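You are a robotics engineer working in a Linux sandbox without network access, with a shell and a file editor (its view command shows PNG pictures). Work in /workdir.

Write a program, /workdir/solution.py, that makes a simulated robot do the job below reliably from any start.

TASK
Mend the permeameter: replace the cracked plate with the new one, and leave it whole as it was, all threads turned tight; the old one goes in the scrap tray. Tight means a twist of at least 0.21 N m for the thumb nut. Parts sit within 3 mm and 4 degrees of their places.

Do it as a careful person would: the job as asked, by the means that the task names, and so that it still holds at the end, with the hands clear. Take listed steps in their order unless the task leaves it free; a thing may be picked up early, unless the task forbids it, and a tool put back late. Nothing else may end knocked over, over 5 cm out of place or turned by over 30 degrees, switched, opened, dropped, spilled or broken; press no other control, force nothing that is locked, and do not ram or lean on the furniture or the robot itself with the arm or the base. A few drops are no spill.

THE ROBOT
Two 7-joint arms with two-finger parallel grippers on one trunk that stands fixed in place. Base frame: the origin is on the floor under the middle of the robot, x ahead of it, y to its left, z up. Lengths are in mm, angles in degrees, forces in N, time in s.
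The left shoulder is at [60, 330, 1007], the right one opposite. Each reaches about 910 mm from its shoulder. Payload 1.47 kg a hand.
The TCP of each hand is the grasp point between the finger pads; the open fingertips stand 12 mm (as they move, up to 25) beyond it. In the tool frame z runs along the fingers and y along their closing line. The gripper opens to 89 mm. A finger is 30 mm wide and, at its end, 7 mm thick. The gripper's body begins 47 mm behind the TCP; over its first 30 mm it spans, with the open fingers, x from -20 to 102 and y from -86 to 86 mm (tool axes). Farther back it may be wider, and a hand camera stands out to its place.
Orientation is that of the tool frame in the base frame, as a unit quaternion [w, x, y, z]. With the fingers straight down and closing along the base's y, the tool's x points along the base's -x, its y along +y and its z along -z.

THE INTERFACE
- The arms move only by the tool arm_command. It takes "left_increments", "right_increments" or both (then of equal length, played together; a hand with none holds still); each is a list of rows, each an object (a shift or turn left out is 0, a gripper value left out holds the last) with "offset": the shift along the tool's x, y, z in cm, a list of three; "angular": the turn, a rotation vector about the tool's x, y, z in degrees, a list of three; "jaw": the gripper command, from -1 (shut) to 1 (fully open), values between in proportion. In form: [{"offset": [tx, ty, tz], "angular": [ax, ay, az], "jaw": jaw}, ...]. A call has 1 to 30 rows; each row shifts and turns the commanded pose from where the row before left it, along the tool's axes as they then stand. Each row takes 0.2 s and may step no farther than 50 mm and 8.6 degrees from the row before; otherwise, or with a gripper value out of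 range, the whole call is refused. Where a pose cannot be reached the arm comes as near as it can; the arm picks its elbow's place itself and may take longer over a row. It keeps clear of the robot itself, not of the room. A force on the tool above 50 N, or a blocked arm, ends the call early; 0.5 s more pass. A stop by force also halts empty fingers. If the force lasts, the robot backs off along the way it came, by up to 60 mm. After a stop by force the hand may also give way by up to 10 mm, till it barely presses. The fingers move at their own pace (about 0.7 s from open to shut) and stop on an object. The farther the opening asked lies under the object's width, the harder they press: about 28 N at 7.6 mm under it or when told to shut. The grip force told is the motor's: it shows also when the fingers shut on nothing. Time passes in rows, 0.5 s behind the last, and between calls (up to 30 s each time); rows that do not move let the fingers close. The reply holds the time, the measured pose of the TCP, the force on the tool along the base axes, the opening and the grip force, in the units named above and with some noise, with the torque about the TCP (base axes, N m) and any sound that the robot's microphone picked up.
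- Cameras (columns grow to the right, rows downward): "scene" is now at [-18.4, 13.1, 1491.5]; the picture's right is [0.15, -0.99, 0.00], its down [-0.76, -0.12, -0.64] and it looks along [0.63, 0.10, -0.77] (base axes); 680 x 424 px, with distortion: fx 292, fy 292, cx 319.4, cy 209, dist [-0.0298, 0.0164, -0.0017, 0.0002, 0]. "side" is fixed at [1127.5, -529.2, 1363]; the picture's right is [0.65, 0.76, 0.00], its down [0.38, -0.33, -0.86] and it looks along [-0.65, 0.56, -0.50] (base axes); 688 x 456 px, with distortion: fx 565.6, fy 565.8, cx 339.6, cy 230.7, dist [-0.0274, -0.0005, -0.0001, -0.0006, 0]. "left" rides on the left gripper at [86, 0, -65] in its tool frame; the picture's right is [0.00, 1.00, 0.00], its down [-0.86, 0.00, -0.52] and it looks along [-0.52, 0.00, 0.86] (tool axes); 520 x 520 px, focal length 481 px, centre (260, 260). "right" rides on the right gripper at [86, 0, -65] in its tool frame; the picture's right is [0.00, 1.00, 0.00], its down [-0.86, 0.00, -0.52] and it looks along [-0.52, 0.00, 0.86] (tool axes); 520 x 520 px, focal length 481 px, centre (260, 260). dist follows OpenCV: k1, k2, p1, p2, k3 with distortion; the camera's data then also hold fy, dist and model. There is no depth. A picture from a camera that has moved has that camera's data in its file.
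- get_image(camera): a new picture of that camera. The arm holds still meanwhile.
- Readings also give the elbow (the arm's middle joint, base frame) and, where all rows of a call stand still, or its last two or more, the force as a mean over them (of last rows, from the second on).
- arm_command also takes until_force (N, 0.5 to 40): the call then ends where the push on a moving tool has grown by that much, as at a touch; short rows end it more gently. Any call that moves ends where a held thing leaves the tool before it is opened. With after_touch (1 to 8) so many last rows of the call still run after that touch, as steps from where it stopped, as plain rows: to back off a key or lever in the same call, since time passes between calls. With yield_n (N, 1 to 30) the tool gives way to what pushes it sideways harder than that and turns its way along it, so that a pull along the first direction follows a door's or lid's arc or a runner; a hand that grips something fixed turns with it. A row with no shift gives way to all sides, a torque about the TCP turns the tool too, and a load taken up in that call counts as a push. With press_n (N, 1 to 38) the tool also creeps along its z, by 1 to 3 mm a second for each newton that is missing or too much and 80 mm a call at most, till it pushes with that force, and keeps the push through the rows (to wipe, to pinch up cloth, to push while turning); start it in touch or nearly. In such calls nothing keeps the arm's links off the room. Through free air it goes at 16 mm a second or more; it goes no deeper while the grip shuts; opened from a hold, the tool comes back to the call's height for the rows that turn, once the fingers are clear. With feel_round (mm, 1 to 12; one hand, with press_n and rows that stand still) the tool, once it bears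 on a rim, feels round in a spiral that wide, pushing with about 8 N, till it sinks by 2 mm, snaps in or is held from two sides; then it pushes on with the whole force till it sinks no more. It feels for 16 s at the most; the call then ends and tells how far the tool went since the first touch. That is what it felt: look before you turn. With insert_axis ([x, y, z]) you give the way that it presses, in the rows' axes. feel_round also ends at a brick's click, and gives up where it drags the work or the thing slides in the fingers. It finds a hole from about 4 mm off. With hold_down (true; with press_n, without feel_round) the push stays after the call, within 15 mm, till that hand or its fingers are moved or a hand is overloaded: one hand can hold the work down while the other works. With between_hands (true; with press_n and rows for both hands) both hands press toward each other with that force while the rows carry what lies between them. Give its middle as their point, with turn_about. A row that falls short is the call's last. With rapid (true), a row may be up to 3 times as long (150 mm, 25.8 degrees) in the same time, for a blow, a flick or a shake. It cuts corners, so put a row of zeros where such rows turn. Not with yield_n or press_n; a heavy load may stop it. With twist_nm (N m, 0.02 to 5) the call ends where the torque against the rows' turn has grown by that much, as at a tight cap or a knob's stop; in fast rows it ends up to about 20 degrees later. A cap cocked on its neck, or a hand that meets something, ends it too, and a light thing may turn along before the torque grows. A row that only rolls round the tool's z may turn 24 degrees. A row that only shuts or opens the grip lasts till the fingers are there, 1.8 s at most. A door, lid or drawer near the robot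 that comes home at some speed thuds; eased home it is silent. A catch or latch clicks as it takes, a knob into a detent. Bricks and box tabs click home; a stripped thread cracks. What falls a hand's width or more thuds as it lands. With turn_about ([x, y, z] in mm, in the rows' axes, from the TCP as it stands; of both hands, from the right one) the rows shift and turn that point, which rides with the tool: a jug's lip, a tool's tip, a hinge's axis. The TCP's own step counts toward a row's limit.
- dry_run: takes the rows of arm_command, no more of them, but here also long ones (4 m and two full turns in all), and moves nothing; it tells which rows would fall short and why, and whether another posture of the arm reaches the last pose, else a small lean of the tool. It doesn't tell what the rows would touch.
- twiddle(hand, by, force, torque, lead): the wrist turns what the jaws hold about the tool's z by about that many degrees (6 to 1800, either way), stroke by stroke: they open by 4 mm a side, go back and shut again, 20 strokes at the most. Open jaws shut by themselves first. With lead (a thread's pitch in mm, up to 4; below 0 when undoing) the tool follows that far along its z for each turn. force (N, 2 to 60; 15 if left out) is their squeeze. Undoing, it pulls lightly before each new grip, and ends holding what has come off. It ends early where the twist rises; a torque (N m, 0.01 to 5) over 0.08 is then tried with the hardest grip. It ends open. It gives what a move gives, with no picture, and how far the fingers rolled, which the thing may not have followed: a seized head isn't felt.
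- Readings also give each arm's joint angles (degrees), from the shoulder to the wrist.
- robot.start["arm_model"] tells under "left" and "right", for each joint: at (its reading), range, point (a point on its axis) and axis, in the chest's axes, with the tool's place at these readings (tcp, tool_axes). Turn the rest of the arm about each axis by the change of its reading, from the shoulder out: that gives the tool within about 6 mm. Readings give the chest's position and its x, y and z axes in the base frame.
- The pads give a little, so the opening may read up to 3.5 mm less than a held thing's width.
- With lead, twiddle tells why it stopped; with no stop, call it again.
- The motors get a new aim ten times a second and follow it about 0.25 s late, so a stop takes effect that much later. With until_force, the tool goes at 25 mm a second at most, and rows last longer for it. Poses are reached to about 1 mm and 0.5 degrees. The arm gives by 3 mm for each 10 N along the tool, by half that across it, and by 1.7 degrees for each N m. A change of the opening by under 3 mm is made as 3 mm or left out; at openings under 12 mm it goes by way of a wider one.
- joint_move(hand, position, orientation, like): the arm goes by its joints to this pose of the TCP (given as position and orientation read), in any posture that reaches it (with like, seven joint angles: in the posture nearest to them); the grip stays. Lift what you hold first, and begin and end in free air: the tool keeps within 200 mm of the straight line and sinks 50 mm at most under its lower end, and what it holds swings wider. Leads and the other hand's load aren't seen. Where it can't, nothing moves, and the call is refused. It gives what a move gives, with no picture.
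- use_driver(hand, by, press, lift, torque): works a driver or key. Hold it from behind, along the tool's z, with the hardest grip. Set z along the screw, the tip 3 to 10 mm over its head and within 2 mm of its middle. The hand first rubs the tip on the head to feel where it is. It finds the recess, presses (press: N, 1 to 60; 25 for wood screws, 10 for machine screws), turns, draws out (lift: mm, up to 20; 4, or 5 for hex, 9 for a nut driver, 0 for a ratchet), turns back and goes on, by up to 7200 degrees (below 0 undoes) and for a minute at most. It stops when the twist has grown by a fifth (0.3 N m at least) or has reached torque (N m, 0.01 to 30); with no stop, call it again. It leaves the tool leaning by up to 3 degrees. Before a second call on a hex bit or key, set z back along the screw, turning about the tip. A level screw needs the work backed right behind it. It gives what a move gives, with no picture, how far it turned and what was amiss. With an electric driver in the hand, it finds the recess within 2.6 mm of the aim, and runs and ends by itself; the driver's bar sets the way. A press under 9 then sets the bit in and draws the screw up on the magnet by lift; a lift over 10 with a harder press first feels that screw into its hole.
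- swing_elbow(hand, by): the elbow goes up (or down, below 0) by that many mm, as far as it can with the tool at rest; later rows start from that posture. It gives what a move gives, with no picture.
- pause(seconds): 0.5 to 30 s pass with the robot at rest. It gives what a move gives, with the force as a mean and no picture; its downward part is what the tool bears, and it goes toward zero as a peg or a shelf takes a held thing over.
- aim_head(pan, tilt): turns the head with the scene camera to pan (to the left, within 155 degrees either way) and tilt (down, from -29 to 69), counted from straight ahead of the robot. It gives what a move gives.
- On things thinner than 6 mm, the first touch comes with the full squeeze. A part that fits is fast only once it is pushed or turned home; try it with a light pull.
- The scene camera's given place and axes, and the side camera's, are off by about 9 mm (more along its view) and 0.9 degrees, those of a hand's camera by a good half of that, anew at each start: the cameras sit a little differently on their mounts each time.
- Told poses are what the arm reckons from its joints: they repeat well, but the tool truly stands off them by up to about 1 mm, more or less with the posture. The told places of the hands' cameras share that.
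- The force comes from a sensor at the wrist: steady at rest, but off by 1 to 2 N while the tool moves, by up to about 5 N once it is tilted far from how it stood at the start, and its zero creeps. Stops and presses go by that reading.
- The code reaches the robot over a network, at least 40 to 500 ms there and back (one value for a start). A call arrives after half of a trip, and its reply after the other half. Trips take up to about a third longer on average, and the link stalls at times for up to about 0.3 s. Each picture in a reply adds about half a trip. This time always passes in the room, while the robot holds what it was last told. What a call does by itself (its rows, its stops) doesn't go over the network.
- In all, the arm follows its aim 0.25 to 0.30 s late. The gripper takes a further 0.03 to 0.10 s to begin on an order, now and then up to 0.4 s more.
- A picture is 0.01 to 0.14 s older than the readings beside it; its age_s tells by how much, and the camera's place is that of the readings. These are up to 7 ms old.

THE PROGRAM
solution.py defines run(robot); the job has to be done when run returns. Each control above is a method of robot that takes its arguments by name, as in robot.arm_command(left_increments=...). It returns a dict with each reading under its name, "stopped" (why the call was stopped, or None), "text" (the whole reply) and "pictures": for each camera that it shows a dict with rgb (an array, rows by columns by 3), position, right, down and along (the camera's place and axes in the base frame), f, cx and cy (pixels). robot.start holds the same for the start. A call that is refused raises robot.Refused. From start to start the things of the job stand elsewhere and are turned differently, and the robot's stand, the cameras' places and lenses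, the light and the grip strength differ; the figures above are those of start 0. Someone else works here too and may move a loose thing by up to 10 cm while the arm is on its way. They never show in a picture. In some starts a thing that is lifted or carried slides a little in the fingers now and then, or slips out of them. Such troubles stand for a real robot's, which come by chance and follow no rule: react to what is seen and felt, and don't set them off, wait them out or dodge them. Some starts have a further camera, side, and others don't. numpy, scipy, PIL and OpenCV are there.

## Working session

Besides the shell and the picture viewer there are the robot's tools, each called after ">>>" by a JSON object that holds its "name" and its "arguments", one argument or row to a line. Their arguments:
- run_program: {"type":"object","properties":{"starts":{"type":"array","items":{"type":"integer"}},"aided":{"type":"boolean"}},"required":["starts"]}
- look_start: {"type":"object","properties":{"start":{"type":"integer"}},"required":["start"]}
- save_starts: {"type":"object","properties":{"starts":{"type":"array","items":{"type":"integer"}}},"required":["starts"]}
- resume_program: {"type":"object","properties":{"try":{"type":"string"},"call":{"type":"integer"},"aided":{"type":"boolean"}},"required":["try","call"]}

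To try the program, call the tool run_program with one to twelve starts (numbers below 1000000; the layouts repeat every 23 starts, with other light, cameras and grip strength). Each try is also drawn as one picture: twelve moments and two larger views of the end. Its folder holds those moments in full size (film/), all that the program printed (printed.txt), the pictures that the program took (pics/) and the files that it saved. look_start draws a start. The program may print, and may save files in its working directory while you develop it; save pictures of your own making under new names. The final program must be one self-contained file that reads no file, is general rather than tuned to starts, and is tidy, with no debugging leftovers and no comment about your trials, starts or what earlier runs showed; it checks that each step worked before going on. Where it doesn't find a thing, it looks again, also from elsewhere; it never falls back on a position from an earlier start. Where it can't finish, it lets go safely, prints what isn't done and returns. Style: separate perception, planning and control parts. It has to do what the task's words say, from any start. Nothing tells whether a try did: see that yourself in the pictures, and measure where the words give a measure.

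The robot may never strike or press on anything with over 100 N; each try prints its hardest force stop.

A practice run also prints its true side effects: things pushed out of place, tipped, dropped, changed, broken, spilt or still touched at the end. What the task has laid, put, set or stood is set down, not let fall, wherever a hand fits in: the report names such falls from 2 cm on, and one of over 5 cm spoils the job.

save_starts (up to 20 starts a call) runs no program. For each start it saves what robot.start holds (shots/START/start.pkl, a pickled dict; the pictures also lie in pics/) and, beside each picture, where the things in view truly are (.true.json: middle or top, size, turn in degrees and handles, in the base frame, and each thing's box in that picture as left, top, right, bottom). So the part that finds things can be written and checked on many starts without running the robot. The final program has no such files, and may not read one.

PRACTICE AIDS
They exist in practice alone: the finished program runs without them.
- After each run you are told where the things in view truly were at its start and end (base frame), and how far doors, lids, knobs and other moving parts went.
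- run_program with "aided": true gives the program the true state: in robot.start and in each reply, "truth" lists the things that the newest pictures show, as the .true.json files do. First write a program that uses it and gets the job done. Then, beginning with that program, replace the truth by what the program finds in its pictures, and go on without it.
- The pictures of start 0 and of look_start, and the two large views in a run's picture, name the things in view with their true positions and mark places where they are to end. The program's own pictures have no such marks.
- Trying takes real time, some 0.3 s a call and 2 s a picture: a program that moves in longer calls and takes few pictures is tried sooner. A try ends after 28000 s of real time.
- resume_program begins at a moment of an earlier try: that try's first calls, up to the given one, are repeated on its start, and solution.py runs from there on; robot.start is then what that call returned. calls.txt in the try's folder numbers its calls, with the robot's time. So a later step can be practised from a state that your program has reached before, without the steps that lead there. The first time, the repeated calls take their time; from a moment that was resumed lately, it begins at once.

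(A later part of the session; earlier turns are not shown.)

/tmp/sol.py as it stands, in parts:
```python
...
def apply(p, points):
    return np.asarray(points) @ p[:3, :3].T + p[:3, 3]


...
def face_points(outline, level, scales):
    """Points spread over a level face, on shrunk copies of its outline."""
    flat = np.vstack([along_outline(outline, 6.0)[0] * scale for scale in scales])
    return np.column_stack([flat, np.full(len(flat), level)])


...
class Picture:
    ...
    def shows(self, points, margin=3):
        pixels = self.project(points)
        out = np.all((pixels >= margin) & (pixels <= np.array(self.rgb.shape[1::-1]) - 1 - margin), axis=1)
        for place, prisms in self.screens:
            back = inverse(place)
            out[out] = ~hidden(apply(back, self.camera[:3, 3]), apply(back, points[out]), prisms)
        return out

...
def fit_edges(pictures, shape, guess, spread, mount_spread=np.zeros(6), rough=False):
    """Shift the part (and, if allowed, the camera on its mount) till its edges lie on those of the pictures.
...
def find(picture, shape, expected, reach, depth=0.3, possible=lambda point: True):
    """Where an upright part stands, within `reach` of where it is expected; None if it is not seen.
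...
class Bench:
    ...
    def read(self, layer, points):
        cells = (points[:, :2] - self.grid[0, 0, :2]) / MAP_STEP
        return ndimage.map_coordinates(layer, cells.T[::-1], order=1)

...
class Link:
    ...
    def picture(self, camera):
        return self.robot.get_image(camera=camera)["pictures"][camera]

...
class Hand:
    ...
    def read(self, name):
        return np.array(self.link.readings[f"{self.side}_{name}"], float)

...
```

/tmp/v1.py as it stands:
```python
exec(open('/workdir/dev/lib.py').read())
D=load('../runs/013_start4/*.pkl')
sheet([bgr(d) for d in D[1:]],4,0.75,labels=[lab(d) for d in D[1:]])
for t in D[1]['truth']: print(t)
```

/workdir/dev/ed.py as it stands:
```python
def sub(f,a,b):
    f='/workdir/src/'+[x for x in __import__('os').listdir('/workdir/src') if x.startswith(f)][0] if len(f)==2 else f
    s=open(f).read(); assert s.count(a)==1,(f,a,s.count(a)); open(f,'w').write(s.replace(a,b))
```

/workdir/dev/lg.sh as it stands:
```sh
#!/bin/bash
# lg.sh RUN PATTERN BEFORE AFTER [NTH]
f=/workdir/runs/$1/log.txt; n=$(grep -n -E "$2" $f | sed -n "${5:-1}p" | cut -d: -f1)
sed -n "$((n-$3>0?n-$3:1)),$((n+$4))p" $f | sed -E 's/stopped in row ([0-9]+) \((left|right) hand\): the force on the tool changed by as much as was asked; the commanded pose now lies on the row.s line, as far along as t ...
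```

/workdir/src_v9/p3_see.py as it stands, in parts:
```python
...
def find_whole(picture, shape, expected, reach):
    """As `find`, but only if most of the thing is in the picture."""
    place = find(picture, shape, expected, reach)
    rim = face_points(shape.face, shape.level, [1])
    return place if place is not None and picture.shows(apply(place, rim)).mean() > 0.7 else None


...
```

>>> {"name": "run_program", "arguments": {
  "starts": [128,133,139,140,141,142,143,144,145,146,147,148]
}}

```text
start 128: the program ran to its end; ended at 1573 s after 573 calls; force stops 0; side effects: none; picture: runs/034_start128/film.png
truly, at the start (base frame, mm): cell base middle [662.0, 151.0, 795.0], turned -101.0 degrees; new plate middle [605.0, -35.0, 744.0], turned -70.0 degrees; brass soil ring middle [664.0, 161.0, 791.0], turned -101.0 degrees; cell head middle [664.0, 161.0, 832.0], turned -101.0 degrees; thumb nut middle [674.0, 210.0, 841.0], turned -101.0 degrees; thumb nut middle [654.0, 112.0, 841.0], turned -101.0 degrees; cracked plate middle [664.0, 161.0, 766.0], turned -101.0 degrees; scrap top [760.0, -170.0, 744.0], turned -90.0 degrees
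truly, at the end (base frame, mm): cell base middle [662.0, 151.0, 795.0], turned -101.0 degrees; new plate middle [664.0, 161.0, 766.0], turned -137.0 degrees; brass soil ring middle [664.0, 161.0, 791.0], turned -90.0 degrees; cell head middle [664.0, 161.0, 832.0], turned -102.0 degrees; thumb nut middle [674.0, 210.0, 841.0], turned 50.0 degrees; thumb nut middle [654.0, 112.0, 841.0], turned -7.0 degrees; cracked plate middle [760.0, -171.0, 748.0], turned -90.0 degrees; scrap top [760.0, -170.0, 744.0], turned -90.0 degrees
647s   the fingers came down on something beside the cracked plate
1573s The permeameter is mended.
calls 573 sim 1572.7 real 1344

start 133: the program ran to its end; ended at 1745 s after 523 calls; force stops 0; side effects: none; picture: runs/034_start133/film.png
truly, at the start (base frame, mm): cell base middle [736.0, 129.0, 795.0], turned -103.0 degrees; new plate middle [534.0, -155.0, 744.0], turned -50.0 degrees; brass soil ring middle [739.0, 139.0, 791.0], turned -103.0 degrees; cell head middle [739.0, 139.0, 832.0], turned -103.0 degrees; thumb nut middle [750.0, 188.0, 841.0], turned -103.0 degrees; thumb nut middle [727.0, 91.0, 841.0], turned -103.0 degrees; cracked plate middle [739.0, 139.0, 766.0], turned -103.0 degrees; scrap top [698.0, -149.0, 744.0], turned 29.0 degrees; scrap tray middle [698.0, -149.0, 754.0], turned 29.0 degrees
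truly, at the end (base frame, mm): cell base middle [735.0, 130.0, 795.0], turned -104.0 degrees; new plate middle [738.0, 140.0, 766.0], turned -108.0 degrees; brass soil ring middle [738.0, 141.0, 791.0], turned -104.0 degrees; cell head middle [737.0, 140.0, 832.0], turned -104.0 degrees; thumb nut middle [749.0, 188.0, 841.0], turned 38.0 degrees; thumb nut middle [726.0, 91.0, 841.0], turned 5.0 degrees; cracked plate middle [695.0, -149.0, 748.0], turned -88.0 degrees; scrap top [698.0, -149.0, 744.0], turned 29.0 degrees
1745s The permeameter is mended.
calls 523 sim 1744.9 real 1420

start 139: the program ran to its end; ended at 1444 s after 478 calls; force stops 0; side effects: none; picture: runs/034_start139/film.png
truly, at the start (base frame, mm): cell base middle [685.0, -8.0, 795.0], turned -47.0 degrees; new plate middle [589.0, -243.0, 744.0], turned -162.0 degrees; brass soil ring middle [678.0, -1.0, 791.0], turned -47.0 degrees; cell head middle [678.0, -1.0, 832.0], turned -47.0 degrees; thumb nut middle [644.0, 36.0, 841.0], turned -47.0 degrees; thumb nut middle [712.0, -37.0, 841.0], turned -47.0 degrees; cracked plate middle [678.0, -1.0, 766.0], turned -47.0 degrees; scrap top [760.0, -270.0, 744.0], turned -90.0 degrees
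truly, at the end (base frame, mm): cell base middle [683.0, -10.0, 795.0], turned -48.0 degrees; new plate middle [677.0, -3.0, 766.0], turned 141.0 degrees; brass soil ring middle [677.0, -2.0, 791.0], turned -52.0 degrees; cell head middle [677.0, -3.0, 832.0], turned -48.0 degrees; thumb nut middle [644.0, 35.0, 841.0], turned 133.0 degrees; thumb nut middle [710.0, -40.0, 841.0], turned 152.0 degrees; cracked plate middle [762.0, -272.0, 748.0], turned 4.0 degrees; scrap top [760.0, -270.0, 744.0], turned -90.0 degrees
1444s The permeameter is mended.
calls 478 sim 1444.1 real 1271

start 140: the program ran to its end; ended at 1733 s after 594 calls; force stops 0; side effects: none; picture: runs/034_start140/film.png
truly, at the start (base frame, mm): cell base middle [636.0, 80.0, 795.0], turned -91.0 degrees; new plate middle [547.0, -64.0, 744.0], turned -99.0 degrees; brass soil ring middle [636.0, 90.0, 791.0], turned -91.0 degrees; cell head middle [636.0, 90.0, 832.0], turned -91.0 degrees; thumb nut middle [637.0, 140.0, 841.0], turned -91.0 degrees; thumb nut middle [635.0, 40.0, 841.0], turned -91.0 degrees; cracked plate middle [636.0, 90.0, 766.0], turned -91.0 degrees; scrap top [760.0, -170.0, 744.0], turned -90.0 degrees
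truly, at the end (base frame, mm): cell base middle [623.0, 81.0, 795.0], turned -104.0 degrees; new plate middle [626.0, 91.0, 766.0], turned -164.0 degrees; brass soil ring middle [626.0, 90.0, 791.0], turned -104.0 degrees; cell head middle [626.0, 91.0, 832.0], turned -104.0 degrees; thumb nut middle [637.0, 140.0, 841.0], turned 18.0 degrees; thumb nut middle [614.0, 42.0, 841.0], turned 64.0 degrees; cracked plate middle [761.0, -169.0, 748.0], turned -67.0 degrees; scrap top [760.0, -170.0, 744.0], turned -90.0 degrees
740s   the new plate lies where no hand can grip it
1733s The permeameter is mended.
calls 594 sim 1733.1 real 1477

start 141: the program ran to its end; ended at 1546 s after 566 calls; force stops 0; side effects: none; picture: runs/034_start141/film.png
truly, at the start (base frame, mm): cell base middle [618.0, 212.0, 795.0], turned -137.0 degrees; new plate middle [754.0, -89.0, 744.0], turned 98.0 degrees; brass soil ring middle [625.0, 219.0, 791.0], turned -137.0 degrees; cell head middle [625.0, 219.0, 832.0], turned -137.0 degrees; thumb nut middle [661.0, 253.0, 841.0], turned -137.0 degrees; thumb nut middle [589.0, 185.0, 841.0], turned -137.0 degrees; cracked plate middle [625.0, 219.0, 766.0], turned -137.0 degrees; scrap top [582.0, -129.0, 744.0], turned 98.0 degrees; scrap tray middle [582.0, -129.0, 754.0], turned 98.0 degrees
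truly, at the end (base frame, mm): cell base middle [617.0, 212.0, 795.0], turned -138.0 degrees; new plate middle [625.0, 219.0, 766.0], turned 176.0 degrees; brass soil ring middle [624.0, 219.0, 791.0], turned -58.0 degrees; cell head middle [624.0, 219.0, 832.0], turned -138.0 degrees; thumb nut middle [661.0, 252.0, 841.0], turned -139.0 degrees; thumb nut middle [587.0, 185.0, 841.0], turned -163.0 degrees; cracked plate middle [582.0, -130.0, 748.0], turned 139.0 degrees; scrap top [582.0, -129.0, 744.0], turned 98.0 degrees
1546s The permeameter is mended.
calls 566 sim 1545.6 real 1318

start 142: the program ran to its end; ended at 1642 s after 614 calls; force stops 0; side effects: none; picture: runs/034_start142/film.png
truly, at the start (base frame, mm): cell base middle [670.0, 10.0, 795.0], turned -129.0 degrees; new plate middle [818.0, 59.0, 744.0], turned -9.0 degrees; brass soil ring middle [676.0, 17.0, 791.0], turned -129.0 degrees; cell head middle [676.0, 17.0, 832.0], turned -129.0 degrees; thumb nut middle [707.0, 56.0, 841.0], turned -129.0 degrees; thumb nut middle [645.0, -22.0, 841.0], turned -129.0 degrees; cracked plate middle [676.0, 17.0, 766.0], turned -129.0 degrees; scrap top [656.0, -240.0, 744.0], turned 10.0 degrees; scrap tray middle [656.0, -240.0, 754.0], turned 10.0 degrees
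truly, at the end (base frame, mm): cell base middle [669.0, 10.0, 795.0], turned -129.0 degrees; new plate middle [676.0, 18.0, 766.0], turned 142.0 degrees; brass soil ring middle [675.0, 18.0, 791.0], turned 160.0 degrees; cell head middle [676.0, 18.0, 832.0], turned -129.0 degrees; thumb nut middle [707.0, 57.0, 841.0], turned 145.0 degrees; thumb nut middle [644.0, -21.0, 841.0], turned -161.0 degrees; cracked plate middle [657.0, -249.0, 748.0], turned 65.0 degrees; scrap top [656.0, -240.0, 744.0], turned 10.0 degrees
763s   the new plate came down on something
1642s The permeameter is mended.
calls 614 sim 1642.1 real 1405

start 143: the program ran to its end; ended at 1820 s after 745 calls; force stops 0; side effects: none; picture: runs/034_start143/film.png
truly, at the start (base frame, mm): cell base middle [713.0, 178.0, 795.0], turned -132.0 degrees; new plate middle [663.0, -118.0, 744.0], turned 47.0 degrees; brass soil ring middle [720.0, 185.0, 791.0], turned -132.0 degrees; cell head middle [720.0, 185.0, 832.0], turned -132.0 degrees; thumb nut middle [753.0, 222.0, 841.0], turned -132.0 degrees; thumb nut middle [686.0, 148.0, 841.0], turned -132.0 degrees; cracked plate middle [720.0, 185.0, 766.0], turned -132.0 degrees; scrap top [810.0, -170.0, 744.0], turned -90.0 degrees
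truly, at the end (base frame, mm): cell base middle [713.0, 178.0, 795.0], turned -132.0 degrees; new plate middle [720.0, 185.0, 766.0], turned -179.0 degrees; brass soil ring middle [719.0, 185.0, 791.0], turned -73.0 degrees; cell head middle [720.0, 186.0, 832.0], turned -133.0 degrees; thumb nut middle [753.0, 223.0, 841.0], turned -124.0 degrees; thumb nut middle [686.0, 148.0, 841.0], turned -9.0 degrees; cracked plate middle [813.0, -167.0, 748.0], turned 40.0 degrees; scrap top [810.0, -170.0, 744.0], turned -90.0 degrees
266s   the thumb nut slipped out of the fingers
894s   the head slipped out of the fingers
1183s   the thumb nut slipped out of the fingers
1254s   the thumb nut has fallen over
1820s The permeameter is mended.
calls 745 sim 1820.3 real 1592

start 144: the program ran to its end; ended at 1632 s after 500 calls; force stops 0; side effects: none; picture: runs/034_start144/film.png
truly, at the start (base frame, mm): cell base middle [725.0, 253.0, 795.0], turned -160.0 degrees; new plate middle [552.0, 149.0, 744.0], turned -99.0 degrees; brass soil ring middle [735.0, 257.0, 791.0], turned -160.0 degrees; cell head middle [735.0, 257.0, 832.0], turned -160.0 degrees; thumb nut middle [781.0, 274.0, 841.0], turned -160.0 degrees; thumb nut middle [688.0, 239.0, 841.0], turned -160.0 degrees; cracked plate middle [735.0, 257.0, 766.0], turned -160.0 degrees; scrap top [706.0, -50.0, 744.0], turned -167.0 degrees
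truly, at the end (base frame, mm): cell base middle [723.0, 255.0, 795.0], turned -165.0 degrees; new plate middle [732.0, 257.0, 766.0], turned -63.0 degrees; brass soil ring middle [733.0, 257.0, 791.0], turned -164.0 degrees; cell head middle [733.0, 258.0, 832.0], turned -164.0 degrees; thumb nut middle [781.0, 271.0, 841.0], turned -120.0 degrees; thumb nut middle [684.0, 244.0, 841.0], turned 162.0 degrees; cracked plate middle [705.0, -49.0, 748.0], turned 130.0 degrees; scrap top [706.0, -50.0, 744.0], turned -167.0 degrees
1631s The permeameter is mended.
calls 500 sim 1631.4 real 1428

start 145: the program ran to its end; ended at 1730 s after 614 calls; force stops 0; side effects: none; picture: runs/034_start145/film.png
truly, at the start (base frame, mm): cell base middle [682.0, 142.0, 795.0], turned -133.0 degrees; new plate middle [794.0, -112.0, 744.0], turned -57.0 degrees; brass soil ring middle [688.0, 149.0, 791.0], turned -133.0 degrees; cell head middle [688.0, 149.0, 832.0], turned -133.0 degrees; thumb nut middle [723.0, 185.0, 841.0], turned -133.0 degrees; thumb nut middle [654.0, 113.0, 841.0], turned -133.0 degrees; cracked plate middle [689.0, 149.0, 766.0], turned -133.0 degrees; scrap top [585.0, -223.0, 744.0], turned 60.0 degrees; scrap tray middle [585.0, -223.0, 754.0], turned 60.0 degrees
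truly, at the end (base frame, mm): cell base middle [679.0, 143.0, 795.0], turned -139.0 degrees; new plate middle [687.0, 149.0, 766.0], turned 25.0 degrees; brass soil ring middle [686.0, 149.0, 791.0], turned -139.0 degrees; cell head middle [687.0, 150.0, 832.0], turned -139.0 degrees; thumb nut middle [724.0, 182.0, 841.0], turned 154.0 degrees; thumb nut middle [649.0, 117.0, 841.0], turned 151.0 degrees; cracked plate middle [583.0, -221.0, 748.0], turned 137.0 degrees; scrap top [585.0, -223.0, 744.0], turned 60.0 degrees
721s   the fingers closed to 39 mm, not on the cracked plate
1729s The permeameter is mended.
calls 614 sim 1729.4 real 1465

start 146: the program ran to its end; ended at 1543 s after 551 calls; force stops 0; side effects: none; picture: runs/034_start146/film.png
truly, at the start (base frame, mm): cell base middle [632.0, 91.0, 795.0], turned -80.0 degrees; new plate middle [764.0, 86.0, 744.0], turned 149.0 degrees; brass soil ring middle [630.0, 101.0, 791.0], turned -80.0 degrees; cell head middle [630.0, 101.0, 832.0], turned -80.0 degrees; thumb nut middle [621.0, 150.0, 841.0], turned -80.0 degrees; thumb nut middle [639.0, 52.0, 841.0], turned -80.0 degrees; cracked plate middle [630.0, 101.0, 766.0], turned -80.0 degrees; scrap top [760.0, -170.0, 744.0], turned -90.0 degrees; scrap tray middle [760.0, -170.0, 754.0], turned -90.0 degrees
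truly, at the end (base frame, mm): cell base middle [632.0, 91.0, 795.0], turned -80.0 degrees; new plate middle [630.0, 102.0, 766.0], turned 67.0 degrees; brass soil ring middle [630.0, 102.0, 791.0], turned -81.0 degrees; cell head middle [631.0, 101.0, 832.0], turned -80.0 degrees; thumb nut middle [621.0, 150.0, 841.0], turned 118.0 degrees; thumb nut middle [638.0, 52.0, 841.0], turned 50.0 degrees; cracked plate middle [761.0, -169.0, 748.0], turned -76.0 degrees; scrap top [760.0, -170.0, 744.0], turned -90.0 degrees
1543s The permeameter is mended.
calls 551 sim 1543.0 real 1345

start 147: the program ran to its end; ended at 1425 s after 521 calls; force stops 0; side effects: none; picture: runs/034_start147/film.png
truly, at the start (base frame, mm): cell base middle [601.0, 147.0, 795.0], turned -124.0 degrees; new plate middle [763.0, 97.0, 744.0], turned -19.0 degrees; brass soil ring middle [607.0, 155.0, 791.0], turned -124.0 degrees; cell head middle [606.0, 155.0, 832.0], turned -124.0 degrees; thumb nut middle [634.0, 197.0, 841.0], turned -124.0 degrees; thumb nut middle [579.0, 114.0, 841.0], turned -124.0 degrees; cracked plate middle [607.0, 155.0, 766.0], turned -124.0 degrees; scrap top [670.0, -63.0, 744.0], turned 93.0 degrees; scrap tray middle [670.0, -63.0, 754.0], turned 93.0 degrees
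truly, at the end (base frame, mm): cell base middle [601.0, 147.0, 795.0], turned -124.0 degrees; new plate middle [607.0, 155.0, 766.0], turned 57.0 degrees; brass soil ring middle [607.0, 155.0, 791.0], turned -123.0 degrees; cell head middle [608.0, 156.0, 832.0], turned -124.0 degrees; thumb nut middle [634.0, 197.0, 841.0], turned -154.0 degrees; thumb nut middle [579.0, 114.0, 841.0], turned -153.0 degrees; cracked plate middle [670.0, -63.0, 748.0], turned 147.0 degrees; scrap top [670.0, -63.0, 744.0], turned 93.0 degrees
1425s The permeameter is mended.
calls 521 sim 1425.0 real 1216

start 148: the program ran to its end; ended at 1452 s after 518 calls; force stops 0; side effects: none; picture: runs/034_start148/film.png
truly, at the start (base frame, mm): cell base middle [649.0, 10.0, 795.0], turned -75.0 degrees; new plate middle [770.0, -27.0, 744.0], turned 103.0 degrees; brass soil ring middle [646.0, 20.0, 791.0], turned -75.0 degrees; cell head middle [646.0, 20.0, 832.0], turned -75.0 degrees; thumb nut middle [633.0, 68.0, 841.0], turned -75.0 degrees; thumb nut middle [659.0, -29.0, 841.0], turned -75.0 degrees; cracked plate middle [646.0, 20.0, 766.0], turned -75.0 degrees; scrap top [760.0, -270.0, 744.0], turned -90.0 degrees
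truly, at the end (base frame, mm): cell base middle [648.0, 10.0, 795.0], turned -74.0 degrees; new plate middle [646.0, 20.0, 766.0], turned 165.0 degrees; brass soil ring middle [646.0, 20.0, 791.0], turned -55.0 degrees; cell head middle [646.0, 20.0, 832.0], turned -74.0 degrees; thumb nut middle [632.0, 68.0, 841.0], turned -113.0 degrees; thumb nut middle [659.0, -28.0, 841.0], turned -101.0 degrees; cracked plate middle [762.0, -270.0, 748.0], turned -175.0 degrees; scrap top [760.0, -270.0, 744.0], turned -90.0 degrees
1452s The permeameter is mended.
calls 518 sim 1451.8 real 1242
```

```bash
cd /workdir; W=200 dev/lg.sh 034_start128 "came down on something" 16 14 1; echo ------; W=200 dev/lg.sh 034_start145 "fingers closed to" 28 6 1
```

```text
 find #171: cracked plate at [539.7 160.8 740.2] yaw 120.6 tilt 0.0 sup 0.97/78 pur 1.00 
 calibrate 5 mount [-3.4 1.3 -1.3] [ 0.2 -0.3 0.2] sup 0.98 [544.5 161.3 741. ]
172 634s r jaw p[578.9 115.5 910.3] F[ 0.6 -0.6 0.3] Mz 0.01 w 66.8 g 0 J 55,53,-30,116 [jaws<pick<fetch<scrap]
173 638s r 17rows p[545.2 160.3 910.7] F[ 0.4 -0.1 0. ] Mz 0.01 w 66.8 g 0 J 51,49,-12,-4 [follow<move<hover<line_up]
 find #175: cracked plate at [544.6 161.5 739.1] yaw 120.8 tilt 0.0 sup 0.97/64 pur 1.00 
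176 640s r 1rows p[545. 160.8 910.8] F[ 0.3 -0.2 -0.1] Mz 0.00 w 66.8 g 0 J 51,49,-12,-4 [follow<move<hover<line_up]
177 641s r 5rows p[543.9 161.9 818.2] F[ 0.5 -0.3 0.2] Mz 0.00 w 66.8 g 0 J 52,53,-11,-5 [follow<move<line_up<pick]
 find #179: cracked plate at [544.2 162.3 739.3] yaw 120.8 tilt 0.0 sup 0.98/125 pur 1.00 
180 646s r 14rows u5.0 p[544.6 162.8 768.5] F[ 0.8 -0.5 1.3] Mz 0.00 w 66.8 g 0 J 51,57,-10,-5 TOUCH 14 [feel<touch_down<grasp<pick]
##### 647s the fingers came down on something beside the cracked plate
182 649s r 8rows p[543.6 161.4 910. ] F[ 0.8 -0.7 -0.3] Mz 0.00 w 66.8 g 0 J 50,49,-10,-3 [follow<move<rise<recover]
183 655s r 23rows p[ 329.3 -429.8 1120.5] F[ 0.6 -0.4 0.2] Mz 0.00 w 66.8 g 0 J 28,-44,-29,21 [follow<move<rest<use]
184 657s l joint_move {'position': [599.2837916220593, 179.09276990900895, 1099.1390546519108], 'like': [15.63315937960467, 25.0, 0.0, 60.0, 0.0, 95.0, -85.86158218835484], 'orientation': [0.0, -0.632
185 660s l 7rows p[665.1 159.9 911.3] F[-0.3 0. 0.3] Mz 0.02 w 66.8 g 0 J 10,34,8,-83 [follow<move<hover<over_seat]
186 661s l jaw p[665.2 160. 911.6] F[-0.2 -0.2 0.1] Mz 0.02 w 66.8 g 0 J 10,34,8,-83 [jaws<over_seat<inspect<recover]
 find_cell #188: cell at [664.4 161. 739.1] yaw 78.5 tilt 0.0 sup 0.97/252 pur 1.00 
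 find_on_cell #188: cracked plate NONE 
189 666s l 11rows p[620.1 135. 956.1] F[-0.3 -0.3 0.3] Mz 0.01 w 66.8 g 0 J 22,24,-3,-1 [follow<move<hover<views]
192 670s l 8rows p[ 565.6 53.4 1008.8] F[-0.1 0.2 0.1] Mz 0.01 w 66.8 g 0 J 22,20,8,-49 [follow<move<hover<views]
------
172 691s r 9rows p[694.4 -24.9 912.6] F[ 1.3 -0.1 -0.4] Mz 0.03 w 88.9 g 0 J 14,46,20,7 [follow<move<hover<views]
 find #174: cracked plate at [672.9 -40.5 742.9] yaw 149.3 tilt 0.0 sup 0.97/64 pur 1.00 
175 695s r 9rows p[632.4 53.7 910.8] F[ 0.7 -0.2 -1.2] Mz 0.00 w 88.9 g 0 J 30,60,23,-47 [follow<move<hover<views]
 find #177: cracked plate at [676.6 -37.3 743.8] yaw 149.3 tilt 0.0 sup 0.99/86 pur 1.00 
178 699s r 9rows p[659.2 0. 912.1] F[ 0.7 0.1 -0.8] Mz 0.02 w 88.9 g 0 J 12,59,38,-119 [follow<move<hover<views]
 find #180: cracked plate at [675.9 -33.3 743.2] yaw 149.3 tilt 0.0 sup 0.99/70 pur 1.00 
 calibrate 5 mount [-4.6 -2.4 1.2] [-0. 0.1 -0.2] sup 0.98 [672.8 -36. 741.3]
181 702s r jaw p[660. -0.4 911.3] F[ 0.7 -0.3 -0.4] Mz 0.03 w 66.7 g 0 J 12,59,38,-119 [jaws<pick<fetch<scrap]
182 706s r 17rows p[673.6 -36.4 910.9] F[ 0.7 -0.2 -1.2] Mz 0.01 w 66.7 g 0 J 16,49,18,6 [follow<move<hover<line_up]
 find #184: cracked plate at [673.1 -36.3 739.3] yaw 149.5 tilt 0.0 sup 0.98/64 pur 1.00 
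185 709s r 1rows p[673. -35.6 911.2] F[ 0.8 0. -0.7] Mz 0.01 w 66.7 g 0 J 16,49,18,6 [follow<move<hover<line_up]
186 711s r 5rows p[673.3 -36.3 817.5] F[ 0.8 0.2 -0.5] Mz 0.02 w 66.7 g 0 J 16,53,16,7 [follow<move<line_up<pick]
 find #188: cracked plate at [672.9 -36.9 739.4] yaw 149.5 tilt 0.0 sup 0.98/127 pur 1.00 
189 716s r 14rows u5.0 p[673.2 -35.8 763.6] F[ 0.6 -0.4 -0.3] Mz 0.00 w 66.7 g 0 J 16,57,15,7 [feel<touch_down<grasp<pick]
190 718s r 14rows u3.5 p[673.2 -35.6 759.7] F[ 0.6 -0.2 0.3] Mz 0.02 w 66.7 g 0 J 16,58,15,7 TOUCH 9 [feel<touch_down<grasp<pick]
192 720s r 1rows p[673.1 -36.8 763.4] F[ 0.8 -0.3 -0.3] Mz 0.03 w 66.7 g 0 J 16,57,15,8 [follow<move<grasp<pick]
193 721s r jaw p[673.5 -37. 764.5] F[ 0.7 -1.1 2.3] Mz 0.01 w 39.4 g 1 J 16,57,15,8 [jaws<shut_on<grasp<pick]
##### 721s the fingers closed to 39 mm, not on the cracked plate
194 724s r 8rows p[673.2 -37.2 910. ] F[ 0.4 -0.3 -0.9] Mz 0.02 w 38.6 g 0 J 17,49,16,6 [follow<move<rise<recover]
195 725s r 3rows p[713.6 -16.9 966.1] F[ 0.9 -0.4 -0.3] Mz 0.03 w 38.6 g 0 J 20,54,16,4 [follow<move<hover<views]
198 729s r 8rows p[ 730.9 -116. 1013.3] F[ 0.5 -0.3 -0.7] Mz 0.04 w 38.6 g 0 J 14,48,7,53 [follow<move<hover<views]
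```

```bash
cd /workdir; W=200 dev/lg.sh 034_start140 "no hand can grip" 14 3 1; grep -n "find" runs/034_start140/log.txt | grep "new plate" | cut -c1-170 | head -20; echo ------; W=200 dev/lg.sh 034_start142 "came down on something" 22 14 1
```

```text
 find #200: cracked plate at [ 761.9 -169. 742.8] yaw -167.0 tilt 0.0 sup 0.91/32 pur 1.00 
##### 727s put on the new plate
201 732s r 19rows p[ 329.2 -429.8 1120.9] F[-0.1 0.2 0.8] Mz 0.01 w 66.8 g 0 J 14,-40,-21,13 [follow<move<rest<use]
202 735s l joint_move {'position': [576.6774108513191, 114.02673055218796, 1098.8390546519108], 'like': [22.685126894347203, 25.0, 0.0, 60.0, 0.0, 95.0, -68.59040190070746], 'orientation': [0.0, -0.69
203 738s l 7rows p[634.2 88.3 910.5] F[-0.4 0.2 0.6] Mz -0.01 w 66.8 g 0 J 18,33,7,-66 [follow<move<hover<over_seat]
204 739s l jaw p[634.3 88.4 910.7] F[-0.7 0.4 0.6] Mz -0.01 w 66.8 g 0 J 18,33,7,-66 [jaws<over_seat<put_on]
 find_cell #206: cell at [635.6 89.4 738.8] yaw 88.7 tilt 0.0 sup 0.97/259 pur 1.00 
 plan_rescue left None
 plan_rescue left None
 plan_rescue right None
##### 740s the new plate lies where no hand can grip it
207 744s l 8rows p[812. -2.4 994.8] F[-0.7 0.8 1.1] Mz -0.07 w 66.8 g 0 J 24,60,2,-50 [follow<move<hover<views]
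1:##### 0s find the cell, the new plate and the scrap tray
41:      find #14: new plate at [930.5  61.9 738.8] yaw 89.0 tilt 0.0 sup 0.63/35 pur 1.00 
42:      find #17: new plate NONE 
43:      find #20: new plate NONE 
44:      find #23: new plate NONE 
45:      find #26: new plate NONE 
279:      find_fallen #221 (5 pictures, 0 s): new plate NONE truth [] middle [930.5  61.9 738.8]
280:      find #209: new plate NONE 
281:      find #212: new plate NONE 
282:      find #215: new plate NONE 
283:      find #218: new plate NONE 
284:      find #221: new plate NONE 
307:      find_fallen #243 (6 pictures, 1 s): new plate at [547.5 -64.6 743.5] tilt 0
308:      find #228: new plate at [547.6 -64.2 738.8] yaw 0.0 tilt 0.0 sup 0.97/40 pur 1.00 
320:      find #253: new plate at [546.3 -65.6 738.9] yaw 0.0 tilt 0.0 sup 0.94/64 pur 1.00 
325:      find #257: new plate at [545.8 -65.5 739.2] yaw 0.0 tilt 0.0 sup 0.98/125 pur 1.00 
334:      find_in_hand #265: new plate at [546.7 -66.4 752.5] yaw 140.8 tilt 0.3 sup 0.92/124 pur 1.00 held [ 1.3  0.2 21.6] change [ 1.3  0.2 -1.5]
338:      find_in_hand #268: new plate at [635.4  89.3 794.5] yaw 88.6 tilt 0.0 sup 0.82/124 pur 0.91 held [ 1.2  0.1 21.7] change [-0.1 -0.   0.1]
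349:      find_on_cell #277: new plate at [636.6  89.1 760.8] yaw 88.7 tilt 0.0 sup 1.00/52 pur 1.00 
------
216 737s l jaw p[675.6 15.4 910.5] F[ 0.6 -0.1 -0.4] Mz 0.03 w 66.8 g 0 J 29,52,-4,77 [jaws<pick<fetch<put_on]
217 740s l 12rows p[817.2 58.9 911.4] F[ 0.4 -0.2 -0.2] Mz 0.03 w 66.8 g 0 J 12,62,15,-22 [follow<move<hover<line_up]
 find #219: new plate at [818.3 58.6 739.4] yaw 51.2 tilt 0.0 sup 1.00/64 pur 1.00 
220 742s l 1rows p[816.4 59.2 911.7] F[ 0.9 -0.1 -0.3] Mz 0.00 w 66.8 g 0 J 13,64,14,-22 [follow<move<hover<line_up]
221 743s l 5rows p[817.1 58.8 822.2] F[ 0.9 -0.3 -0.2] Mz 0.01 w 66.8 g 0 J 12,69,14,-23 [follow<move<line_up<pick]
 find #223: new plate at [818.2 58.9 739.4] yaw 51.2 tilt 0.0 sup 0.86/98 pur 1.00 
224 748s l 14rows u5.0 p[816.2 59.9 768.4] F[ 0.7 -0.2 -0.3] Mz 0.02 w 66.8 g 0 J 12,74,14,-23 [feel<touch_down<grasp<pick]
225 750s l 14rows u3.5 p[816. 60.1 764.3] F[ 0.9 -0.1 0.8] Mz 0.02 w 66.8 g 0 J 12,75,14,-24 TOUCH 10 [feel<touch_down<grasp<pick]
227 752s l 1rows p[816.7 60.3 766.6] F[ 1.2 -0.1 -0.6] Mz 0.01 w 66.8 g 0 J 12,75,14,-24 [follow<move<grasp<pick]
228 754s l jaw p[816.5 59.7 767.3] F[ 0.4 0. -0.1] Mz 0.00 w 53.6 g 28 J 12,74,14,-24 [jaws<shut_on<grasp<pick]
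229 755s l 4rows p[816.5 60. 779.4] F[ 0.7 0. -0.7] Mz 0.01 w 53.6 g 28 J 12,73,14,-24 [follow<move<pick<fetch]
 find_in_hand #231: new plate at [818.2 58.9 751.7] yaw 140.2 tilt 0.1 sup 0.93/120 pur 0.95 held [-9.3 -0.1 25.9] change [ 0.1 -0.1 0.2]
232 760s l 15rows p[722. 168.8 800.5] F[ 0.9 -0.2 -1.1] Mz 0.06 w 53.2 g 28 J 32,44,-19,54 [follow<carry<park<fetch]
233 762s l 6rows u5.0 p[723.1 169.5 779.4] F[ 2.1 1.1 -1. ] Mz 0.12 w 53.2 g 28 J 32,46,-19,54 TOUCH 6 [feel<touch_down<put_down<park]
##### 763s the new plate came down on something
 find_in_hand #236: new plate at [724.8 169.8 753.2] yaw -153.3 tilt 0.2 sup 0.94/114 pur 1.00 held [-9.1 -0.1 25.6] change [ 0.2 0. -0.3]
237 768s l 10rows p[698.5 247. 801. ] F[ 0.9 -0.5 -0.9] Mz 0.09 w 53.2 g 28 J 36,43,-28,73 [follow<carry<park<recover]
238 770s l 6rows u5.0 p[698.5 247. 776.7] F[ 0.9 -0.3 -0.9] Mz 0.09 w 53.2 g 28 J 35,45,-28,73 [feel<touch_down<put_down<park]
239 773s l 26rows u3.5 p[698.4 246.8 767.5] F[0.9 0.2 0. ] Mz 0.08 w 53.2 g 27 J 35,46,-27,74 TOUCH 14 [feel<touch_down<put_down<park]
241 775s l jaw p[698.4 246.6 767.5] F[ 0.9 -0.2 -0.5] Mz 0.08 w 67.2 g 0 J 35,46,-27,74 [jaws<let_go<put_down<park]
242 777s l 7rows p[686.5 231.2 813. ] F[ 0.5 0. -0.9] Mz 0.05 w 67.2 g 0 J 39,40,-29,74 [follow<move<put_down<park]
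243 778s l 5rows p[686.7 230.9 912. ] F[ 0.6 -0.3 -1.1] Mz 0.06 w 67.2 g 0 J 40,32,-31,72 [follow<move<rise<put_down]
244 781s l 8rows p[760.9 242. 963.3] F[ 1.1 0. -0.8] Mz 0.03 w 67.2 g 0 J 10,52,-8,-2 [follow<move<hover<views]
247 784s l 8rows p[ 720.3 149.2 1012.8] F[ 0.9 -0.5 -0.2] Mz 0.04 w 67.2 g 0 J 15,45,2,-51 [follow<move<hover<views]
```

```bash
cd /workdir; grep -n "cracked plate" runs/034_start128/log.txt | cut -c1-150 | sed -n 10,30p; echo; grep -n "cracked plate" runs/034_start145/log.txt | cut -c1-150 | sed -n 10,30p; echo; grep -E "let_go<put_down|find #.*(nut|head|ring)" runs/034_start142/log.txt | cut -c1-120 | head -20; ls runs/034_start142 | grep -v pkl; grep -A1 "^180 " runs/034_start128/log.txt; grep -A1 "^233 " runs/034_start142/log.txt
```

```text
227:      find #179: cracked plate at [544.2 162.3 739.3] yaw 120.8 tilt 0.0 sup 0.98/125 pur 1.00 
230:##### 647s   the fingers came down on something beside the cracked plate
239:      find_on_cell #188: cracked plate NONE 
264:      find_fallen #212 (8 pictures, 2 s): cracked plate at [545.7 192.7 743.9] tilt 0
265:      find #191: cracked plate at [545.6 192.6 739.1] yaw -0.1 tilt 0.0 sup 0.97/37 pur 1.00 
276:      find #221: cracked plate at [545.2 192.8 739.1] yaw -0.1 tilt 0.0 sup 0.93/58 pur 1.00 
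281:      find #225: cracked plate at [544.9 193.4 739.2] yaw -0.1 tilt 0.0 sup 0.98/89 pur 1.00 
290:      find_in_hand #233: cracked plate at [544.3 194.1 751.5] yaw -132.7 tilt 0.6 sup 0.67/164 pur 1.00 held [-1.  -0.5 24.2] change [-0.2 -0.5  0
306:      find #247: cracked plate at [ 761.  -169.9  743.1] yaw -166.9 tilt 0.0 sup 0.88/32 pur 1.00 

236:      find #188: cracked plate at [672.9 -36.9 739.4] yaw 149.5 tilt 0.0 sup 0.98/127 pur 1.00 
242:##### 721s   the fingers closed to 39 mm, not on the cracked plate
268:      find_fallen #218 (8 pictures, 2 s): cracked plate at [734.9 -45.6 743.8] tilt 0
269:      find #197: cracked plate at [734.5 -46.1 739.3] yaw 0.0 tilt 0.0 sup 1.00/32 pur 1.00 
280:      find #227: cracked plate at [734.9 -45.6 739.3] yaw 0.0 tilt 0.0 sup 0.95/64 pur 1.00 
285:      find #231: cracked plate at [735.  -46.4 739.5] yaw 0.0 tilt 0.0 sup 0.98/125 pur 1.00 
294:      find_in_hand #239: cracked plate at [735.5 -47.2 751.2] yaw -157.2 tilt 0.0 sup 0.93/162 pur 1.00 held [-1.2  1.3 24.5] change [0.5 1.3 0.4]
309:      find #252: cracked plate at [ 583.1 -221.3  743.3] yaw -168.4 tilt 0.0 sup 0.95/38 pur 1.00 

66 288s l jaw  p[684.5 320.7 767.8] F[ 0.4 -0.3 -0.3] Mz 0.01 w 43.6 g 0 J -11,45,15,-52  [jaws<let_go<put_down<park]
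100 522s l jaw  p[755.9 297.5 768.9] F[ 0.7 -0.1 -0.3] Mz 0.03 w 44.0 g 0 J 1,61,3,1  [jaws<let_go<put_down<park]
117 558s l jaw  p[605.9 282.8 776.5] F[0.8 0.  0. ] Mz 0.04 w 44.4 g 0 J -12,31,18,-71  [jaws<let_go<put_down<park]
133 591s l jaw  p[635.3 144.7 779. ] F[ 0.5  0.  -0.4] Mz 0.03 w 67.2 g 0 J 11,39,8,24  [jaws<let_go<put_down<park]
160 646s l jaw  p[587.8  80.8 763.2] F[ 0.6  0.1 -0.6] Mz 0.03 w 66.8 g 0 J 23,37,3,42  [jaws<let_go<put_down<park]
201 713s r jaw  p[ 656.9 -248.6  766.5] F[ 0.3  0.2 -0.2] Mz 0.04 w 67.2 g 0 J 10,40,-3,39  [jaws<let_go<put_down<scrap]
241 775s l jaw  p[698.4 246.6 767.5] F[ 0.9 -0.2 -0.5] Mz 0.08 w 67.2 g 0 J 35,46,-27,74  [jaws<let_go<put_down<park]
      find #316: brass soil ring at [700.  119.4 739.5] yaw -178.1 tilt 0.0 sup 1.00/66 pur 1.00 
      find #319: brass soil ring at [699.8 119.4 739.6] yaw -178.1 tilt 0.0 sup 0.89/164 pur 1.00 
      find #323: brass soil ring at [699.9 119.3 740.1] yaw -178.1 tilt 0.0 sup 0.96/256 pur 1.00 
      find #348: cell head at [606.5 282.7 739.2] yaw 94.4 tilt 0.0 sup 0.96/195 pur 0.99 
      find #352: cell head at [606.2 282.9 739.3] yaw 94.5 tilt 0.0 sup 0.93/282 pur 0.97 
      find #380: thumb nut at [683.9 320.7 739.4] yaw 130.2 tilt 0.0 sup 0.99/72 pur 1.00 
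      find #384: thumb nut at [683.6 320.7 739.4] yaw 131.5 tilt 0.0 sup 0.92/77 pur 1.00 
      find #444: thumb nut at [756.6 297.  739.4] yaw -169.4 tilt 0.0 sup 1.00/68 pur 1.00 
      find #448: thumb nut at [755.9 297.1 739.4] yaw -168.8 tilt 0.0 sup 0.96/77 pur 1.00 
calls.txt
film
film.png
log.txt
pics
printed.txt
solution.py
180 646s r 14rows {'until_force': 5.0} p[544.6 162.8 768.5] F[ 0.8 -0.5  1.3] Mz 0.00 w 66.8 g 0 J 51,57,-10,-5 stopped in row 14 (right hand): the force on the tool changed by as much as was asked; the commanded pose now lies on the row's line, as far along as the tool got [feel<touch_down<grasp<pick]
181 647s r idle  p[544.4 162.  768.8] F[ 0.5 -0.4  0.7] Mz 0.01 w 66.8 g 0 J 51,57,-10,-5  [touch_down<grasp<pick<fetch]
233 762s l 6rows {'until_force': 5.0} p[723.1 169.5 779.4] F[ 2.1  1.1 -1. ] Mz 0.12 w 53.2 g 28 J 32,46,-19,54 stopped in row 6 (left hand): the force on the tool changed by as much as was asked; the commanded pose now lies on the row's line, as far along as the tool got [feel<touch_down<put_down<park]
234 763s l idle  p[722.8 168.9 780.3] F[ 2.6  1.7 -0.9] Mz 0.12 w 53.2 g 28 J 32,46,-19,55  [touch_down<put_down<park<fetch]
```

```bash
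cd /workdir; python dev/show.py 034_start140 14 209 228; grep -h "find #.*\(new plate\|scrap\) at" runs/03[24]_start*/log.txt | awk '{for(i=1;i<=NF;i++) if($i=="sup"){split($(i+1),a,"/"); print ($3=="new"?"new":"tray"), int(a[1]*20)/20}}' | sort | uniq -c;  grep "find #.*\(new plate\|scrap\|nut\|ring\|head\|plate\) at.*sup 0\.[0-7]" runs/0{29,32,34}_start*/log.txt | cut -c1-150 | head -40
```

```text
      2 new 0.6
      2 new 0.7
      2 new 0.75
     13 new 0.8
     23 new 0.85
     30 new 0.9
     40 new 0.95
      4 new 1
      1 tray 0.6
      1 tray 0.65
      1 tray 0.75
      3 tray 0.8
      4 tray 0.85
      5 tray 0.9
     17 tray 0.95
     29 tray 1
runs/029_start115/log.txt:      find #25: scrap at [788.4  84.5 739.2] yaw 88.5 tilt 0.0 sup 0.73/64 pur 0.88 
runs/029_start119/log.txt:      find #192: scrap at [ 654.4 -240.3  739.6] yaw 10.2 tilt 0.0 sup 0.75/128 pur 0.94 
runs/029_start121/log.txt:      find #34: new plate at [551.7 147.8 739.4] yaw 20.3 tilt 0.0 sup 0.73/33 pur 1.00 
runs/029_start121/log.txt:      find #31: scrap at [691.3 -66.4 739.5] yaw 102.6 tilt 0.0 sup 0.63/49 pur 0.92 
runs/029_start121/log.txt:      find #169: new plate at [552.1 148.5 739.3] yaw 20.3 tilt 0.0 sup 0.78/64 pur 1.00 
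runs/029_start124/log.txt:      find #25: new plate at [764.6  96.8 739.4] yaw 56.5 tilt 0.0 sup 0.76/38 pur 1.00 
runs/029_start125/log.txt:      find #20: new plate at [771.2 -28.1 739.2] yaw 105.3 tilt 0.0 sup 0.75/32 pur 1.00 
runs/032_start132/log.txt:      find #197: new plate at [551.   23.8 739.2] yaw 80.0 tilt 0.0 sup 0.78/64 pur 1.00 
runs/032_start133/log.txt:      find #22: scrap at [ 699.2 -145.2  739.9] yaw 35.8 tilt 0.0 sup 0.68/28 pur 1.00 
runs/032_start138/log.txt:      find #25: scrap at [785.6  83.4 739.1] yaw 86.7 tilt 0.0 sup 0.78/60 pur 0.92 
runs/034_start133/log.txt:      find #23: scrap at [ 698.7 -143.1  739.9] yaw 37.5 tilt 0.0 sup 0.62/29 pur 1.00 
runs/034_start140/log.txt:      find #14: new plate at [930.5  61.9 738.8] yaw 89.0 tilt 0.0 sup 0.63/35 pur 1.00 
runs/034_start145/log.txt:      find #14: new plate at [907.5  88.6 739.3] yaw 46.8 tilt 0.0 sup 0.61/31 pur 0.95 
runs/034_start147/log.txt:      find #183: new plate at [695.3  67.3 738.8] yaw 117.7 tilt 0.0 sup 0.72/64 pur 1.00 
runs/034_start148/log.txt:      find #22: new plate at [772.6 -27.6 739.6] yaw 105.3 tilt 0.0 sup 0.78/32 pur 1.00 
runs/034_start148/log.txt:      find #204: new plate at [559.4 -82.1 739.6] yaw 166.0 tilt 0.0 sup 0.73/64 pur 1.00 
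```

View /workdir/view/a.png

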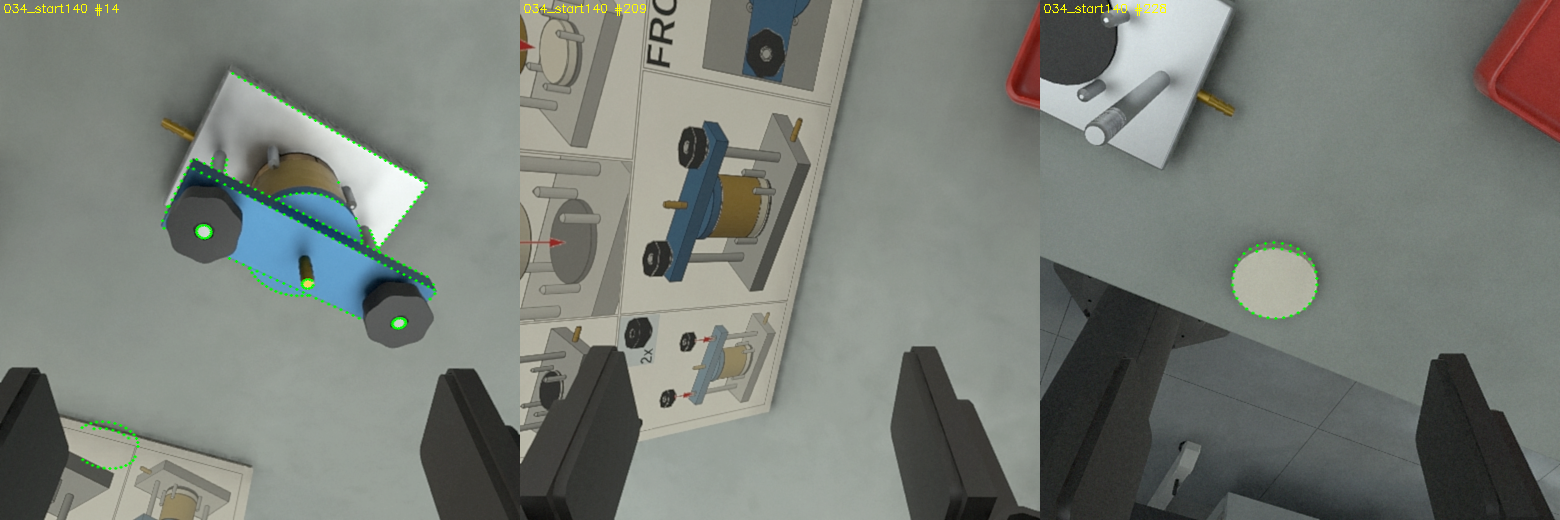

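```bash
cd /workdir; python - <<'E'
exec(open('/workdir/dev/ed.py').read())
sub('p3','''    """As `find`, but only if most of the thing is in the picture."""
    place = find(picture, shape, expected, reach)
    rim = face_points(shape.face, shape.level, [1])
    return place if place is not None and picture.shows(apply(place, rim)).mean() > 0.7 else None
''','''    """As `find`, but only if most of the thing is in the picture and its edges show clearly."""
    place = find(picture, shape, expected, reach)
    if place is None or picture.shows(apply(place, face_points(shape.face, shape.level, [1]))).mean() < 0.7:
        return None
    return place if fit_edges([picture], shape, place, np.zeros(6)).support > 0.72 else None
''')
E
grep -n "def search" -A22 src/p6_job.py; cat dev/v1.py | head -30; ls dev; ls shots | wc -l
```

```text
117:    def search(self, part, dropped=False):
118-        """Note where a thing stands. One that may have been dropped is seen from all round; if it has fallen over, gives its pose."""
119-        bench = self.bench
120-        for clue in self.clues(part):
121-            foot = at_height(clue, bench.level)[:3, 3]
122-            point = foot + part.shape.level * UP
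123-            outlooks = ((320, 180), (380, 120), (380, 240)) if clue is part.place else ((300, 180),)
124-            tools = {hand: [view_pose(side, point, bench.level, *outlook) for outlook in outlooks] for side, hand in self.hands.items()}
125-            hand = min(tools, key=lambda h: (tools[h][0] is None, span(point, SHOULDER[h.side]) - 200 * h.calibrated))
126-            pictures, doubtful = self.views(hand, tools[hand], part), False
127-            if dropped:
128-                pictures = [*pictures, *self.views(hand, views_all_round(hand.side, point, bench.level, hand.roll > 180), part)]
129-                hand.strained |= bool(pictures)
130-                place = find_fallen(pictures, part, foot, partial(bench.gap, part)) if pictures else None
131-                if place is not None and not bench.stands(part, place):
132-                    return place
133-                clue, doubtful = (clue, True) if place is None else (upright(place[:3, 3], yaw_of(place)), False)
134-            if any(self.sight(hand, picture, part, clue) and (not doubtful or bench.may_lie(part.place[:3, 3])) for picture in pictures):
135-                return None
136-        raise Mishap(f"the {part.name} is nowhere to be seen")
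137-
138-    def calibrate(self, hand, part):
139-        """Find how the camera sits on the hand, by looking at a thing from all round; gives the pictures."""
import sys,pickle,re
exec(open('/workdir/dev/lib.py').read())
done={}
for r in sorted(glob.glob('/workdir/runs/0[23]*/map.pkl'),reverse=True):
    lay=int(re.search(r'start(\d+)',r)[1])%23
    if lay in done: continue
    b=Bench();b.grid,b.room,b.headroom,cell,loose=pickle.load(open(r,'rb'));b.level=cell[2,3];s=''
    for name,place,lev in (('cell',cell,90),('plate',loose[0],9),('tray',loose[1],28)):
        point=place[:3,3]+lev*UP;s+=' | '+name
        for side in SHOULDER:
            f=lambda ts:''.join('-' if t is None else 'v' if b.may_hover(t) else 'X' for t in ts)
            s+=' '+f([view_pose(side,point,b.level,*o) for o in ((320,180),(380,120),(380,240))])
            if name!='tray': s+='/'+f(views_all_round(side,point,b.level,False))
    hi=''
    for side,heading in itertools.product(SHOULDER,(-20,10,-45)):
        point=at_height(pose(SHOULDER[side]+650*direction(heading if side=='left' else -heading)),b.level)[:3,3];t=view_pose(side,point,b.level,440,180)
        hi+=' -' if t is None else ' %.0f%s'%(t[2,3]-b.level,'' if b.may_hover(t) else 'X')
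    done[lay]=s+' | high'+hi
for k in sorted(done): print('%2d'%k,done[k])
base.py
bp.py
c1.py
drift.py
e1.py
e10.py
e11.py
e12.py
e13.py
e14.py
e15.py
e16.py
e17.py
e18.py
e19.py
e2.py
e20.py
e3.py
e4.py
e5.py
e6.py
e7.py
e8.py
e9.py
ed.py
f1.py
f2.py
f3.py
f4.py
f5.py
g1.py
gap.py
layouts.py
ld.py
lg.sh
lib.py
m1.py
nuts.py
ny.py
show.py
simplan.py
simsum.py
tr.py
v1.py
wrap.py
40
```

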